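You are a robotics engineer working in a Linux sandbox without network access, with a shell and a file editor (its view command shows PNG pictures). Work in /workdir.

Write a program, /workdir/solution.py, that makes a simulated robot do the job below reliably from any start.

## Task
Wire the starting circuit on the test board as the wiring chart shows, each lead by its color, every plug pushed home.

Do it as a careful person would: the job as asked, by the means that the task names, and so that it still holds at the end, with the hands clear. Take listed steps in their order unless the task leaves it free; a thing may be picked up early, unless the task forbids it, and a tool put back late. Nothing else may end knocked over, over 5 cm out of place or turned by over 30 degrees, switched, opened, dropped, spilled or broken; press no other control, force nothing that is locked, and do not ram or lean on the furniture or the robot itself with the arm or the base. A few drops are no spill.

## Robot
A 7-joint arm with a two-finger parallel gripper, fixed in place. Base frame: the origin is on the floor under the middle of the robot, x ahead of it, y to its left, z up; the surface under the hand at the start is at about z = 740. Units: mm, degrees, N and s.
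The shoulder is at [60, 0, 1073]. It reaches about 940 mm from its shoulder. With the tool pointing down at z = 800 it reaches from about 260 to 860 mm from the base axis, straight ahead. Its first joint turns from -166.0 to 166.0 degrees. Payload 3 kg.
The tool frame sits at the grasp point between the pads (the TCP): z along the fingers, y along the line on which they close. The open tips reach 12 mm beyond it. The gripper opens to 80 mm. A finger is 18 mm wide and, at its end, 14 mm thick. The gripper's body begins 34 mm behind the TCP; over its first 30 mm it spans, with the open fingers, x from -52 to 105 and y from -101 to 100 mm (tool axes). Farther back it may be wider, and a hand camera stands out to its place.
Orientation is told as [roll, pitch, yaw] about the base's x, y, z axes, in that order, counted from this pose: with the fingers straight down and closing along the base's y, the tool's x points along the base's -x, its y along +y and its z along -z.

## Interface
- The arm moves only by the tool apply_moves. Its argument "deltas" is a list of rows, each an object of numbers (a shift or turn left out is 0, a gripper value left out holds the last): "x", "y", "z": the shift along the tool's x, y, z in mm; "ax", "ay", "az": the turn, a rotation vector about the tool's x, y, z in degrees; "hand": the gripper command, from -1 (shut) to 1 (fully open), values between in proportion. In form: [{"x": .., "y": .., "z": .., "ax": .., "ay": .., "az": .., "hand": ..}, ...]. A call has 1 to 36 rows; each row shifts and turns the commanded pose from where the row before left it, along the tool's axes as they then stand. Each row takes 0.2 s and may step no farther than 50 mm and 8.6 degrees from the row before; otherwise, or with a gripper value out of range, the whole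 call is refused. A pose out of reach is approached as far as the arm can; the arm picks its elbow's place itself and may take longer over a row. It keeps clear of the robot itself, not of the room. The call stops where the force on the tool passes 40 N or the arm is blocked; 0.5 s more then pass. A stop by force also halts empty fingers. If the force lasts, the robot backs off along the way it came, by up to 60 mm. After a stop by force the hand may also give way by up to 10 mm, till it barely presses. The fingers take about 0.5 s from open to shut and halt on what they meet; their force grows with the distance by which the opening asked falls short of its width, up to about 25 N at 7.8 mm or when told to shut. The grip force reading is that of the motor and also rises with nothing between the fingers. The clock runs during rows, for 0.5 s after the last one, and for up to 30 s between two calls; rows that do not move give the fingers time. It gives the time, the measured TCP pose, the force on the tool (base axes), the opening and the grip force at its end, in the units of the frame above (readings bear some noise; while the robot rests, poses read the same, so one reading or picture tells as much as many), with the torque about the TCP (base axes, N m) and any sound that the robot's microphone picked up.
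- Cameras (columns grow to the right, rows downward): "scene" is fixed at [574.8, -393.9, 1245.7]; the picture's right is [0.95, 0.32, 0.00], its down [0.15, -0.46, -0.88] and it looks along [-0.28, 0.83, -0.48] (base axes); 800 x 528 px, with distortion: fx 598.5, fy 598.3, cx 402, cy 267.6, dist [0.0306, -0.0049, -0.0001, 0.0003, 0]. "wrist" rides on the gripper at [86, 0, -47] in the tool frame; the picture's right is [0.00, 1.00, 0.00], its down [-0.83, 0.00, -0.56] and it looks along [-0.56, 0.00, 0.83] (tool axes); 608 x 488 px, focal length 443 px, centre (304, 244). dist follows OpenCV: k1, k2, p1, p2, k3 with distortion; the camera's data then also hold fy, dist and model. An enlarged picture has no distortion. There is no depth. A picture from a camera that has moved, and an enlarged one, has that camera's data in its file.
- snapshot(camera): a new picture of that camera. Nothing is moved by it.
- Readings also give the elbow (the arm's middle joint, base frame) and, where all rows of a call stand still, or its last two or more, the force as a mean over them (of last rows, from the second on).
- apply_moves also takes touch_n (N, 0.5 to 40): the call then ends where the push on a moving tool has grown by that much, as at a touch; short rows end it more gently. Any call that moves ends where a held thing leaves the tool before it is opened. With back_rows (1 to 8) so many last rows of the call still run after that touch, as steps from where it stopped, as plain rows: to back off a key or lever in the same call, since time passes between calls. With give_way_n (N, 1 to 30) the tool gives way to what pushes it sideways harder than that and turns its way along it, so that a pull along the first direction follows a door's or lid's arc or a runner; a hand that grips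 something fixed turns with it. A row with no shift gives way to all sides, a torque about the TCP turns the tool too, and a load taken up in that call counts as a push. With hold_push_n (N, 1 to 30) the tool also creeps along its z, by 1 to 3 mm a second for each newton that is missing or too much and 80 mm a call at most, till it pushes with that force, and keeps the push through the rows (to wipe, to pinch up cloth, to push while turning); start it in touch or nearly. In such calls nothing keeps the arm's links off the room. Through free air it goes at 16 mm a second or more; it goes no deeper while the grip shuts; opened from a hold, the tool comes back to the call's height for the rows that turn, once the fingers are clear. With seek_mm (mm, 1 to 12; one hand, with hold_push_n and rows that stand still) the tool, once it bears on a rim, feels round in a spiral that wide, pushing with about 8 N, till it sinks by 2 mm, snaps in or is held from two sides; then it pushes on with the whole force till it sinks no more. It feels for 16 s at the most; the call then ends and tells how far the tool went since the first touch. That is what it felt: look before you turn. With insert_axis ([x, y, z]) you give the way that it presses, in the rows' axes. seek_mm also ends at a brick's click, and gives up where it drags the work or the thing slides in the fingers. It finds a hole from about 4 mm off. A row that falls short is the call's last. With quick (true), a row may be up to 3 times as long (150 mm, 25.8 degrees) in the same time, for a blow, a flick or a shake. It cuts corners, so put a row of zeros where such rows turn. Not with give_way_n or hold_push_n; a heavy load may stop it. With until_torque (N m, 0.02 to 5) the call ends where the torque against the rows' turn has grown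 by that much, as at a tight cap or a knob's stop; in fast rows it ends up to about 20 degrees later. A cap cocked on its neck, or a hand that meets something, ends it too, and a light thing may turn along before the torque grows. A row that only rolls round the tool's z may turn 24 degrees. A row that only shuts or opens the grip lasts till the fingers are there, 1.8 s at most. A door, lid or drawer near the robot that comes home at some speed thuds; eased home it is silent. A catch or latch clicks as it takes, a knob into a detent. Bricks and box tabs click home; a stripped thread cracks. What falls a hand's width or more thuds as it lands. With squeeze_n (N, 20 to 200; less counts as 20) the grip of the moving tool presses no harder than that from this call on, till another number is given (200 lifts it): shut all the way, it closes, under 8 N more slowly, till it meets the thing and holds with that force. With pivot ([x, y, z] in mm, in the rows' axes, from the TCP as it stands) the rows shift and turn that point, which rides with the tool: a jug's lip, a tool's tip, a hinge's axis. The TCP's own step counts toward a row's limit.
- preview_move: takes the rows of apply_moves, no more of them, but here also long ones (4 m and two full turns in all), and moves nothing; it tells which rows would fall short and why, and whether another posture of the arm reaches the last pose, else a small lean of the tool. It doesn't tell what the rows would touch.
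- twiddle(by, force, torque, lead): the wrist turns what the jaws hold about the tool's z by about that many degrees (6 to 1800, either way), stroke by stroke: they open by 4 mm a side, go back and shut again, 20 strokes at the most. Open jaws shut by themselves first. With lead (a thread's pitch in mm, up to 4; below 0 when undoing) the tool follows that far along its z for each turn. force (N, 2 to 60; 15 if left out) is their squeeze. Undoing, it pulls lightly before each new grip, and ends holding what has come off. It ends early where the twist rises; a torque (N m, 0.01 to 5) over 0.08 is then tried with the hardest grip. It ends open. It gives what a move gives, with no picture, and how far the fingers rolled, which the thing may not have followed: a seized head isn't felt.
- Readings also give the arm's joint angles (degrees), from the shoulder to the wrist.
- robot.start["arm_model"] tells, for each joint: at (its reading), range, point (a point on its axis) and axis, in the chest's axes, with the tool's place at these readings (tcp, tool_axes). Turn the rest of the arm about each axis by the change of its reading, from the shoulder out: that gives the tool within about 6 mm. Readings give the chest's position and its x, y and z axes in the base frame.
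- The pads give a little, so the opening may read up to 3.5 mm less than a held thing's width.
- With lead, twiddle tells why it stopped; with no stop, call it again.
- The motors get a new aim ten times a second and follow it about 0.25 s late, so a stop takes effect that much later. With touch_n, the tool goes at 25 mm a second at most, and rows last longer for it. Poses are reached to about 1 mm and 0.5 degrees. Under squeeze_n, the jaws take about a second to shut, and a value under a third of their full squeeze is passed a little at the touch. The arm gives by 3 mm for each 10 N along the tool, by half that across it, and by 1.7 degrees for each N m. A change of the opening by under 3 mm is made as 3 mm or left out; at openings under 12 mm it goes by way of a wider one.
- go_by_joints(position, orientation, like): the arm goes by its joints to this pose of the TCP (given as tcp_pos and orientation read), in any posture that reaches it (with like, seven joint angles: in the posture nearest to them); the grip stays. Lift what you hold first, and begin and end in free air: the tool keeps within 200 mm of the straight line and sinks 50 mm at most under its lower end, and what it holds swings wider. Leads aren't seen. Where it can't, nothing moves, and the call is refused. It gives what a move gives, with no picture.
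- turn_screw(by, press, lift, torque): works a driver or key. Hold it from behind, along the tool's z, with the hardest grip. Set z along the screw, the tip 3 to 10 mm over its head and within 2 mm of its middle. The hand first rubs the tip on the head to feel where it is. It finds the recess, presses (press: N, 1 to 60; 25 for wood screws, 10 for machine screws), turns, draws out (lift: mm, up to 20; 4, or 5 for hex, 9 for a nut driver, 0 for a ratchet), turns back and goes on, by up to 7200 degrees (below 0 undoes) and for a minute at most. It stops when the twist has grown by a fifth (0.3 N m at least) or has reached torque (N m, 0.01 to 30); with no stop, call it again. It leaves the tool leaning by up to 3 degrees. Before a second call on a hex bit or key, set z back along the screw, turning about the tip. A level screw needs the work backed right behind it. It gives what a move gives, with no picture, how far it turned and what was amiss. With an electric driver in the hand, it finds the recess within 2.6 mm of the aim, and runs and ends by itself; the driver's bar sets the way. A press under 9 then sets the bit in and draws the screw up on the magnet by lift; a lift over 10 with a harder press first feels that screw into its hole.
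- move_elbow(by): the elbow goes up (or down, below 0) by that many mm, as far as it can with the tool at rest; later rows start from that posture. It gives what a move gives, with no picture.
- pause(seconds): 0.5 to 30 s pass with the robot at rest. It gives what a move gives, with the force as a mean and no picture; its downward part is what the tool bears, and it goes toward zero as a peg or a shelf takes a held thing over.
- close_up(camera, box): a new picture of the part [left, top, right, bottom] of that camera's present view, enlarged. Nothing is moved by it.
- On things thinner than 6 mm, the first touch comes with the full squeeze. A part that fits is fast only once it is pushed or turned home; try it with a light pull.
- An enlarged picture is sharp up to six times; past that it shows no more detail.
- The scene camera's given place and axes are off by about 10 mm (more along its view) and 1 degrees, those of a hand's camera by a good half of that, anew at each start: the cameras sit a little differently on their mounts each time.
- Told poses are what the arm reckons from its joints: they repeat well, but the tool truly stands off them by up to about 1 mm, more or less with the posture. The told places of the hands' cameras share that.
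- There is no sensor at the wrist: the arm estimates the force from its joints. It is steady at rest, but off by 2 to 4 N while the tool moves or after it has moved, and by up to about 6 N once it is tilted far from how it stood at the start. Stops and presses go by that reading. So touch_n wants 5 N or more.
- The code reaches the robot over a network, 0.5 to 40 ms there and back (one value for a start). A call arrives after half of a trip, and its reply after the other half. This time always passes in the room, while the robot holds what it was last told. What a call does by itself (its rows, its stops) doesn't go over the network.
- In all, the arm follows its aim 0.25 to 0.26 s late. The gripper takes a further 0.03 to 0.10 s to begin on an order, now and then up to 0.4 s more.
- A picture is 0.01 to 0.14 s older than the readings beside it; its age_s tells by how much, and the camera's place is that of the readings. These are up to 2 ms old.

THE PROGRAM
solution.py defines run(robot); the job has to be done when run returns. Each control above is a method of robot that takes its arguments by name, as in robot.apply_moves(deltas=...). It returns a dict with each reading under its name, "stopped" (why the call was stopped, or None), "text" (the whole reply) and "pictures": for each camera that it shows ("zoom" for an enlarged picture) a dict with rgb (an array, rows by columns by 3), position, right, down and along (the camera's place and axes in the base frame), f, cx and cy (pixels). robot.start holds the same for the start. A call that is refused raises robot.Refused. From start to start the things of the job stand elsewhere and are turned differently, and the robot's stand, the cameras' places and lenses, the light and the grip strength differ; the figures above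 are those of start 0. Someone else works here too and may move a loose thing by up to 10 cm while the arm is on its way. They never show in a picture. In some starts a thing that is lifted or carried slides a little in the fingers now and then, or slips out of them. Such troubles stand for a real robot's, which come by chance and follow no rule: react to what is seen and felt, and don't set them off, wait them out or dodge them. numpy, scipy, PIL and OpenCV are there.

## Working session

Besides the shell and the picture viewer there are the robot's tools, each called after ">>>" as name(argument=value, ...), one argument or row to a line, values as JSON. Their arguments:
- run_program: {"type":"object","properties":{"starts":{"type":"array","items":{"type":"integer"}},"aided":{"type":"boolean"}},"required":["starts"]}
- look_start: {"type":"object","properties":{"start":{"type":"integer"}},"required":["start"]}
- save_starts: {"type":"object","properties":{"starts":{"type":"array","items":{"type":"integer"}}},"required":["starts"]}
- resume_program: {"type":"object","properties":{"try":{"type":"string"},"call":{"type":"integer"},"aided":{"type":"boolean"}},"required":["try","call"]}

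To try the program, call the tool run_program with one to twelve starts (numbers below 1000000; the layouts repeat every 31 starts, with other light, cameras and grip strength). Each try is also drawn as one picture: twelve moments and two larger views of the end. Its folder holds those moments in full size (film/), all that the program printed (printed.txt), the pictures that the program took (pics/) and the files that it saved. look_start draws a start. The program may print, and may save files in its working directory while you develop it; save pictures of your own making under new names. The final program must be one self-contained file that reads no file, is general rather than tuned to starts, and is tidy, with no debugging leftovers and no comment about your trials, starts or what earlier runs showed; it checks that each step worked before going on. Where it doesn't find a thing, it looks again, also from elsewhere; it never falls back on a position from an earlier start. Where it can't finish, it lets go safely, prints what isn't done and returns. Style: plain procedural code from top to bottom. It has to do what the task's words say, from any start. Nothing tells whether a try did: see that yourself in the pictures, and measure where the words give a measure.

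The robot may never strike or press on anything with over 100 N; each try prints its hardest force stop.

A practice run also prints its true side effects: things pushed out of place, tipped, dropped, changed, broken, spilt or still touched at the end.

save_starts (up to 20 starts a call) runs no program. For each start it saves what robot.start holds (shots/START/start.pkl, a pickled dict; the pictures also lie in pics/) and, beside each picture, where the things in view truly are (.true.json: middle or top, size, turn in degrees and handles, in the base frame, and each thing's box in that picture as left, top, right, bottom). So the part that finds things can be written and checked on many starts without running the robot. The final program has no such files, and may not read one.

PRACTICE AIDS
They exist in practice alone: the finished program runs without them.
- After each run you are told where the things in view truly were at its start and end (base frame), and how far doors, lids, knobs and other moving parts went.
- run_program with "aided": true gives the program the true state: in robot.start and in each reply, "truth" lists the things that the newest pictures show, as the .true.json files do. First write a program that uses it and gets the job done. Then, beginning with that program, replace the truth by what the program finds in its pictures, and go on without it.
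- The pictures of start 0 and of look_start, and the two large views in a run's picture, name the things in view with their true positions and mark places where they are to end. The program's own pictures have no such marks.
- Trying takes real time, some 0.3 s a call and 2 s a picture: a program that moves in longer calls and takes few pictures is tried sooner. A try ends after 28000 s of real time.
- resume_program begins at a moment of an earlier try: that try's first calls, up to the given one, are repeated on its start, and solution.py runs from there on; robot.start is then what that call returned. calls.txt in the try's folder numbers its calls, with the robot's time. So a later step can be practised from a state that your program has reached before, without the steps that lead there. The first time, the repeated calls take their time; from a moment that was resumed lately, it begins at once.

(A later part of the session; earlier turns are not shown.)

>>> run_program(
  starts=[4,5,6,7,8,9,10,11],
)

```text
start 4: the program ran to its end; ended at 789 s after 601 calls; force stops 0; side effects: none; picture: runs/021_start4/film.png
truly, at the start (base frame, mm): red jumper lead middle [271.0, 618.0, 743.0]; red bullet plug middle [204.0, 509.0, 746.0], turned -21.0 degrees; red bullet plug middle [246.0, 494.0, 746.0], turned -24.0 degrees; white jumper lead middle [802.0, 85.0, 743.0]; white bullet plug middle [682.0, 41.0, 746.0], turned -60.0 degrees; white bullet plug middle [705.0, 3.0, 746.0], turned -60.0 degrees; yellow jumper lead middle [243.0, 491.0, 743.0]; yellow bullet plug middle [170.0, 387.0, 746.0], turned -25.0 degrees; yellow bullet plug middle [210.0, 368.0, 746.0], turned -25.0 degrees; green jumper lead middle [90.0, 573.0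, 743.0]; green bullet plug middle [17.0, 469.0, 746.0], turned -25.0 degrees; green bullet plug middle [57.0, 450.0, 746.0], turned -25.0 degrees; black jumper lead middle [715.0, 205.0, 743.0]; black bullet plug middle [600.0, 150.0, 746.0], turned -54.0 degrees; black bullet plug middle [626.0, 114.0, 746.0], turned -54.0 degrees; wiring chart middle [620.0, 525.0, 873.0], turned -54.0 degrees
truly, at the end (base frame, mm): red jumper lead middle [362.0, 297.0, 836.0]; red bullet plug middle [389.0, 397.0, 813.0], turned -46.0 degrees; red bullet plug middle [313.0, 346.0, 791.0], turned 153.0 degrees; white jumper lead middle [436.0, 288.0, 808.0]; white bullet plug middle [472.0, 187.0, 791.0], turned -24.0 degrees; white bullet plug middle [343.0, 316.0, 791.0], turned 70.0 degrees; yellow jumper lead middle [442.0, 249.0, 823.0]; yellow bullet plug middle [501.0, 158.0, 791.0], turned -26.0 degrees; yellow bullet plug middle [392.0, 266.0, 791.0], turned -50.0 degrees; green jumper lead middle [402.0, 259.0, 806.0]; green bullet plug middle [422.0, 237.0, 791.0], turned 145.0 degrees; green bullet plug middle [509.0, 277.0, 797.0], turned 105.0 degrees; black jumper lead middle [430.0, 280.0, 849.0]; black bullet plug middle [418.0, 368.0, 813.0], turned -4.0 degrees; black bullet plug middle [539.0, 247.0, 797.0], turned 110.0 degrees; wiring chart middle [620.0, 525.0, 873.0], turned -54.0 degrees
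Empty: []

start 5: the program ran to its end; ended at 829 s after 631 calls; force stops 0; side effects: none; picture: runs/021_start5/film.png
truly, at the start (base frame, mm): red jumper lead middle [382.0, -163.0, 760.0]; red bullet plug middle [352.0, -43.0, 746.0], turned -153.0 degrees; red bullet plug middle [312.0, -63.0, 746.0], turned -153.0 degrees; white jumper lead middle [43.0, -593.0, 743.0]; white bullet plug middle [-10.0, -477.0, 746.0], turned -145.0 degrees; white bullet plug middle [-46.0, -502.0, 746.0], turned -145.0 degrees; yellow jumper lead middle [490.0, -199.0, 743.0]; yellow bullet plug middle [459.0, -78.0, 746.0], turned -160.0 degrees; yellow bullet plug middle [417.0, -93.0, 746.0], turned -160.0 degrees; green jumper lead middle [630.0, -176.0, 743.0]; green bullet plug middle [616.0, -49.0, 746.0], turned -164.0 degrees; green bullet plug middle [574.0, -61.0, 746.0], turned -164.0 degrees; black jumper lead middle [162.0, -473.0, 743.0]; black bullet plug middle [99.0, -362.0, 746.0], turned -140.0 degrees; black bullet plug middle [65.0, -390.0, 746.0], turned -140.0 degrees; wiring chart middle [558.0, -492.0, 873.0], turned -144.0 degrees
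truly, at the end (base frame, mm): red jumper lead middle [337.0, -239.0, 876.0]; red bullet plug middle [433.0, -283.0, 813.0], turned -26.0 degrees; red bullet plug middle [381.0, -207.0, 791.0], turned 64.0 degrees; white jumper lead middle [328.0, -334.0, 816.0]; white bullet plug middle [223.0, -366.0, 791.0], turned -115.0 degrees; white bullet plug middle [351.0, -237.0, 791.0], turned -21.0 degrees; yellow jumper lead middle [306.0, -381.0, 851.0]; yellow bullet plug middle [302.0, -286.0, 791.0], turned -140.0 degrees; yellow bullet plug middle [193.0, -395.0, 791.0], turned -115.0 degrees; green jumper lead middle [253.0, -339.0, 821.0]; green bullet plug middle [272.0, -316.0, 791.0], turned 54.0 degrees; green bullet plug middle [313.0, -403.0, 797.0], turned 0.0 degrees; black jumper lead middle [321.0, -332.0, 838.0]; black bullet plug middle [403.0, -312.0, 813.0], turned 175.0 degrees; black bullet plug middle [283.0, -433.0, 797.0], turned 9.0 degrees; wiring chart middle [558.0, -492.0, 873.0], turned -144.0 degrees
Empty: []

start 6: the program ran to its end; ended at 723 s after 514 calls; force stops 0; side effects: none; picture: runs/021_start6/film.png
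truly, at the start (base frame, mm): red jumper lead middle [461.0, 319.0, 749.0]; red bullet plug middle [362.0, 390.0, 746.0], turned -118.0 degrees; red bullet plug middle [342.0, 351.0, 746.0], turned -118.0 degrees; white jumper lead middle [473.0, -397.0, 743.0]; white bullet plug middle [371.0, -319.0, 746.0], turned -117.0 degrees; white bullet plug middle [351.0, -358.0, 746.0], turned -117.0 degrees; yellow jumper lead middle [537.0, 317.0, 743.0]; yellow bullet plug middle [409.0, 313.0, 746.0], turned -78.0 degrees; yellow bullet plug middle [418.0, 270.0, 746.0], turned -78.0 degrees; green jumper lead middle [549.0, 414.0, 743.0]; green bullet plug middle [421.0, 404.0, 746.0], turned -76.0 degrees; green bullet plug middle [432.0, 362.0, 746.0], turned -76.0 degrees; black jumper lead middle [403.0, -170.0, 743.0]; black bullet plug middle [303.0, -88.0, 746.0], turned -111.0 degrees; black bullet plug middle [287.0, -129.0, 746.0], turned -111.0 degrees; wiring chart middle [730.0, 68.0, 873.0], turned -92.0 degrees
truly, at the end (base frame, mm): red jumper lead middle [421.0, 108.0, 854.0]; red bullet plug middle [416.0, 173.0, 791.0], turned -71.0 degrees; red bullet plug middle [506.0, 156.0, 813.0], turned 129.0 degrees; white jumper lead middle [369.0, 45.0, 798.0]; white bullet plug middle [416.0, -51.0, 791.0], turned 34.0 degrees; white bullet plug middle [416.0, 131.0, 791.0], turned 132.0 degrees; yellow jumper lead middle [453.0, -11.0, 885.0]; yellow bullet plug middle [416.0, 61.0, 791.0], turned -3.0 degrees; yellow bullet plug middle [416.0, -93.0, 790.0], turned -45.0 degrees; green jumper lead middle [408.0, -9.0, 815.0]; green bullet plug middle [506.0, -14.0, 797.0], turned 124.0 degrees; green bullet plug middle [416.0, 19.0, 791.0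], turned -170.0 degrees; black jumper lead middle [403.0, -176.0, 743.0]; black bullet plug middle [303.0, -88.0, 746.0], turned -112.0 degrees; black bullet plug middle [292.0, -132.0, 746.0], turned -114.0 degrees; wiring chart middle [730.0, 68.0, 873.0], turned -92.0 degrees
Empty: ['BATTERY -', 'SOLENOID GND']

start 7: the program ran to its end; ended at 816 s after 578 calls; force stops 0; side effects: none; picture: runs/021_start7/film.png
truly, at the start (base frame, mm): red jumper lead middle [396.0, 105.0, 743.0]; red bullet plug middle [279.0, 155.0, 746.0], turned -103.0 degrees; red bullet plug middle [269.0, 112.0, 746.0], turned -103.0 degrees; white jumper lead middle [551.0, -440.0, 743.0]; white bullet plug middle [425.0, -437.0, 746.0], turned -82.0 degrees; white bullet plug middle [430.0, -480.0, 746.0], turned -78.0 degrees; yellow jumper lead middle [551.0, 87.0, 743.0]; yellow bullet plug middle [440.0, 147.0, 746.0], turned -113.0 degrees; yellow bullet plug middle [423.0, 106.0, 746.0], turned -113.0 degrees; green jumper lead middle [463.0, 298.0, 743.0]; green bullet plug middle [341.0, 334.0, 746.0], turned -96.0 degrees; green bullet plug middle [336.0, 291.0, 746.0], turned -96.0 degrees; black jumper lead middle [585.0, -374.0, 743.0]; black bullet plug middle [457.0, -346.0, 746.0], turned -96.0 degrees; black bullet plug middle [464.0, -378.0, 746.0], turned -101.0 degrees; wiring chart middle [723.0, -77.0, 873.0], turned -100.0 degrees
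truly, at the end (base frame, mm): red jumper lead middle [414.0, -4.0, 907.0]; red bullet plug middle [506.0, 6.0, 813.0], turned -146.0 degrees; red bullet plug middle [416.0, 23.0, 791.0], turned 109.0 degrees; white jumper lead middle [385.0, -96.0, 803.0]; white bullet plug middle [416.0, -201.0, 791.0], turned 34.0 degrees; white bullet plug middle [416.0, -19.0, 791.0], turned -133.0 degrees; yellow jumper lead middle [376.0, -149.0, 812.0]; yellow bullet plug middle [416.0, -243.0, 791.0], turned 49.0 degrees; yellow bullet plug middle [416.0, -89.0, 791.0], turned -96.0 degrees; green jumper lead middle [403.0, -135.0, 810.0]; green bullet plug middle [416.0, -131.0, 791.0], turned 99.0 degrees; green bullet plug middle [506.0, -164.0, 797.0], turned 31.0 degrees; black jumper lead middle [472.0, -93.0, 833.0]; black bullet plug middle [506.0, -36.0, 813.0], turned -55.0 degrees; black bullet plug middle [506.0, -206.0, 797.0], turned -141.0 degrees; wiring chart middle [723.0, -77.0, 873.0], turned -100.0 degrees
Empty: []

start 8: the program ran to its end; ended at 816 s after 599 calls; force stops 1, the hardest at 50 N; side effects: none; picture: runs/021_start8/film.png
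truly, at the start (base frame, mm): red jumper lead middle [234.0, 595.0, 743.0]; red bullet plug middle [107.0, 582.0, 746.0], turned -77.0 degrees; red bullet plug middle [120.0, 541.0, 746.0], turned -73.0 degrees; white jumper lead middle [705.0, 225.0, 743.0]; white bullet plug middle [594.0, 162.0, 746.0], turned -51.0 degrees; white bullet plug middle [621.0, 128.0, 746.0], turned -51.0 degrees; yellow jumper lead middle [225.0, 523.0, 744.0]; yellow bullet plug middle [145.0, 422.0, 746.0], turned -29.0 degrees; yellow bullet plug middle [185.0, 403.0, 746.0], turned -30.0 degrees; green jumper lead middle [110.0, 576.0, 743.0]; green bullet plug middle [-17.0, 573.0, 746.0], turned -79.0 degrees; green bullet plug middle [-9.0, 530.0, 746.0], turned -79.0 degrees; black jumper lead middle [507.0, 195.0, 743.0]; black bullet plug middle [381.0, 174.0, 746.0], turned -71.0 degrees; black bullet plug middle [396.0, 133.0, 746.0], turned -71.0 degrees
truly, at the end (base frame, mm): red jumper lead middle [273.0, 511.0, 809.0]; red bullet plug middle [353.0, 503.0, 813.0], turned 24.0 degrees; red bullet plug middle [278.0, 452.0, 791.0], turned -116.0 degrees; white jumper lead middle [402.0, 400.0, 814.0]; white bullet plug middle [436.0, 294.0, 791.0], turned -26.0 degrees; white bullet plug middle [308.0, 422.0, 791.0], turned 83.0 degrees; yellow jumper lead middle [449.0, 364.0, 832.0]; yellow bullet plug middle [467.0, 322.0, 761.0], turned -8.0 degrees; yellow bullet plug middle [466.0, 264.0, 792.0], turned -14.0 degrees; green jumper lead middle [360.0, 378.0, 819.0]; green bullet plug middle [387.0, 343.0, 791.0], turned 56.0 degrees; green bullet plug middle [474.0, 383.0, 797.0], turned 124.0 degrees; black jumper lead middle [395.0, 389.0, 843.0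]; black bullet plug middle [503.0, 353.0, 797.0], turned -55.0 degrees; black bullet plug middle [383.0, 474.0, 813.0], turned 175.0 degrees; wiring chart middle [579.0, 649.0, 873.0], turned -28.0 degrees
Empty: []

start 9: the program ran to its end; ended at 855 s after 711 calls; force stops 0; side effects: none; picture: runs/021_start9/film.png
truly, at the start (base frame, mm): red jumper lead middle [592.0, 256.0, 744.0]; red bullet plug middle [471.0, 277.0, 746.0], turned -90.0 degrees; red bullet plug middle [461.0, 234.0, 746.0], turned -86.0 degrees; white jumper lead middle [662.0, -354.0, 743.0]; white bullet plug middle [539.0, -390.0, 746.0], turned -64.0 degrees; white bullet plug middle [559.0, -429.0, 746.0], turned -64.0 degrees; yellow jumper lead middle [581.0, 133.0, 743.0]; yellow bullet plug middle [472.0, 173.0, 746.0], turned -120.0 degrees; yellow bullet plug middle [450.0, 135.0, 746.0], turned -120.0 degrees; green jumper lead middle [692.0, 287.0, 743.0]; green bullet plug middle [585.0, 369.0, 746.0], turned -120.0 degrees; green bullet plug middle [589.0, 338.0, 746.0], turned -134.0 degrees; black jumper lead middle [727.0, -267.0, 743.0]; black bullet plug middle [603.0, -293.0, 746.0], turned -68.0 degrees; black bullet plug middle [619.0, -334.0, 746.0], turned -68.0 degrees
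truly, at the end (base frame, mm): red jumper lead middle [573.0, 0.0, 862.0]; red bullet plug middle [656.0, 56.0, 813.0], turned -71.0 degrees; red bullet plug middle [566.0, 73.0, 791.0], turned 111.0 degrees; white jumper lead middle [600.0, -46.0, 811.0]; white bullet plug middle [566.0, 31.0, 792.0], turned 120.0 degrees; white bullet plug middle [566.0, -151.0, 791.0], turned -70.0 degrees; yellow jumper lead middle [577.0, -67.0, 809.0]; yellow bullet plug middle [566.0, -39.0, 791.0], turned -35.0 degrees; yellow bullet plug middle [566.0, -193.0, 791.0], turned 59.0 degrees; green jumper lead middle [709.0, 296.0, 757.0]; green bullet plug middle [753.0, 401.0, 748.0], turned -72.0 degrees; green bullet plug middle [593.0, 190.0, 746.0], turned -55.0 degrees; black jumper lead middle [686.0, -34.0, 829.0]; black bullet plug middle [656.0, -156.0, 797.0], turned 70.0 degrees; black bullet plug middle [656.0, 14.0, 813.0], turned -140.0 degrees; wiring chart middle [909.0, -167.0, 873.0], turned -75.0 degrees
Empty: ['BLADE OUT', 'SOLENOID COIL']

start 10: the program ran to its end; ended at 879 s after 671 calls; force stops 0; side effects: none; picture: runs/021_start10/film.png
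truly, at the start (base frame, mm): red jumper lead middle [158.0, 714.0, 743.0]; red bullet plug middle [53.0, 642.0, 746.0], turned -46.0 degrees; red bullet plug middle [83.0, 610.0, 746.0], turned -46.0 degrees; white jumper lead middle [576.0, 251.0, 743.0]; white bullet plug middle [477.0, 170.0, 746.0], turned -41.0 degrees; white bullet plug middle [510.0, 141.0, 746.0], turned -41.0 degrees; yellow jumper lead middle [110.0, 591.0, 743.0]; yellow bullet plug middle [1.0, 524.0, 746.0], turned -48.0 degrees; yellow bullet plug middle [30.0, 491.0, 746.0], turned -48.0 degrees; green jumper lead middle [7.0, 655.0, 743.0]; green bullet plug middle [-112.0, 626.0, 746.0], turned -77.0 degrees; green bullet plug middle [-102.0, 583.0, 746.0], turned -77.0 degrees; black jumper lead middle [427.0, 226.0, 743.0]; black bullet plug middle [300.0, 230.0, 746.0], turned -86.0 degrees; black bullet plug middle [306.0, 188.0, 746.0], turned -82.0 degrees
truly, at the end (base frame, mm): red jumper lead middle [184.0, 473.0, 909.0]; red bullet plug middle [247.0, 539.0, 813.0], turned -101.0 degrees; red bullet plug middle [172.0, 487.0, 791.0], turned 154.0 degrees; white jumper lead middle [292.0, 438.0, 805.0]; white bullet plug middle [330.0, 329.0, 791.0], turned -20.0 degrees; white bullet plug middle [202.0, 457.0, 791.0], turned 4.0 degrees; yellow jumper lead middle [264.0, 326.0, 799.0]; yellow bullet plug middle [360.0, 299.0, 791.0], turned -20.0 degrees; yellow bullet plug middle [251.0, 408.0, 791.0], turned -140.0 degrees; green jumper lead middle [317.0, 384.0, 821.0]; green bullet plug middle [281.0, 378.0, 791.0], turned -34.0 degrees; green bullet plug middle [368.0, 419.0, 800.0], turned -22.0 degrees; black jumper lead middle [302.0, 447.0, 816.0];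 black bullet plug middle [397.0, 389.0, 797.0], turned 174.0 degrees; black bullet plug middle [277.0, 509.0, 813.0], turned -98.0 degrees; wiring chart middle [501.0, 571.0, 873.0], turned -47.0 degrees
Empty: []

start 11: the program ran to its end; ended at 803 s after 597 calls; force stops 0; side effects: none; picture: runs/021_start11/film.png
truly, at the start (base frame, mm): red jumper lead middle [100.0, 705.0, 743.0]; red bullet plug middle [8.0, 617.0, 746.0], turned -36.0 degrees; red bullet plug middle [43.0, 591.0, 746.0], turned -36.0 degrees; white jumper lead middle [654.0, 243.0, 743.0]; white bullet plug middle [543.0, 181.0, 746.0], turned -51.0 degrees; white bullet plug middle [570.0, 147.0, 746.0], turned -51.0 degrees; yellow jumper lead middle [113.0, 512.0, 743.0]; yellow bullet plug middle [68.0, 432.0, 746.0], turned -63.0 degrees; yellow bullet plug middle [87.0, 393.0, 746.0], turned -63.0 degrees; green jumper lead middle [-21.0, 697.0, 743.0]; green bullet plug middle [-138.0, 647.0, 746.0], turned -57.0 degrees; green bullet plug middle [-114.0, 610.0, 746.0], turned -57.0 degrees; black jumper lead middle [432.0, 265.0, 743.0]; black bullet plug middle [320.0, 203.0, 746.0], turned -51.0 degrees; black bullet plug middle [348.0, 169.0, 746.0], turned -51.0 degrees; wiring chart middle [615.0, 580.0, 873.0], turned -44.0 degrees
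truly, at the end (base frame, mm): red jumper lead middle [219.0, 440.0, 869.0]; red bullet plug middle [247.0, 539.0, 813.0], turned -45.0 degrees; red bullet plug middle [172.0, 487.0, 791.0], turned 155.0 degrees; white jumper lead middle [289.0, 433.0, 809.0]; white bullet plug middle [330.0, 329.0, 791.0], turned -20.0 degrees; white bullet plug middle [202.0, 457.0, 791.0], turned 94.0 degrees; yellow jumper lead middle [266.0, 332.0, 802.0]; yellow bullet plug middle [251.0, 408.0, 791.0], turned 130.0 degrees; yellow bullet plug middle [360.0, 299.0, 791.0], turned -16.0 degrees; green jumper lead middle [318.0, 343.0, 809.0]; green bullet plug middle [281.0, 378.0, 791.0], turned 146.0 degrees; green bullet plug middle [368.0, 419.0, 797.0], turned 125.0 degrees; black jumper lead middle [505.0, 234.0, 743.0]; black bullet plug middle [392.0, 204.0, 746.0], turned -49.0 degrees; black bullet plug middle [413.0, 125.0, 746.0], turned -47.0 degrees; wiring chart middle [615.0, 580.0, 873.0], turned -44.0 degrees
Empty: ['BATTERY -', 'SOLENOID GND']
```

```bash
cd /workdir; cp -r src tmp/src_021; python res.py 021
```

```text
  4  Ws W! W! G........ G..j! G! Y! Y! R! R..j! B.j! B! Empty: []
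  5  W! Wj! G! Gh G[thud][lost] Gs[F] G! Ys Y! Y! R! R! Bs Bs B! B! Empty: []
  6  W..j! W.j! G! G.! Ys Y! Yj! Rs[F] Rs R....j! R! BN Empty: ['BATTERY -', 'SOLENOID GND']
  7  W! W! G! G...jj G! Ys[F] Ys Y! Y! R! R! BNc B! B! Empty: []
  8  W! Wj! G! Gh G! Ys Y! Y![pop][F] RNc R.! R! Bs Bs B.j! B! Empty: []
  9  W! W..j! GNc Gsm Gsm Gsm Gsm Gsm Gsm Gsm Gs Gs Gsm Gsm Ys Y! Y! Rs R! R! Bs B! B! Empty: ['BLADE OUT', 'SOLENOID COIL']
 10  W! Ws W! G........ G! G.j! Y! Y! R! R! Bs[F] B........ B! B.j! Empty: []
 11  W! W! G! Gj G...j! Ys Ys Y! Y! R! R! Bs[F] Bs BNc Empty: ['BATTERY -', 'SOLENOID GND']
```

```bash
cd /workdir && ls && wc -l src/*.py
```

```text
ba0.py
base.py
exp.py
kin0.py
kin1.py
last.py
lg.sh
off.py
ortho0.py
pics
res.py
runs
sc.py
shots
solution.py
src
start0
t_board.py
t_cable.py
t_cal.py
t_close.py
t_close2.py
t_close3.py
t_col.py
t_fit.py
t_hold.py
t_ik.py
t_lay.py
t_order.py
t_plug.py
t_prev.py
tmp
tools.py
tr.sh
truth.py
   57 src/10_head.py
   27 src/15_dbg.py
   77 src/20_geom.py
   52 src/30_board.py
  254 src/40_arm.py
  116 src/45_calib.py
  200 src/50_plugs.py
   36 src/55_hold.py
  178 src/60_plan.py
  304 src/70_act.py
   31 src/90_run.py
 1332 total
```

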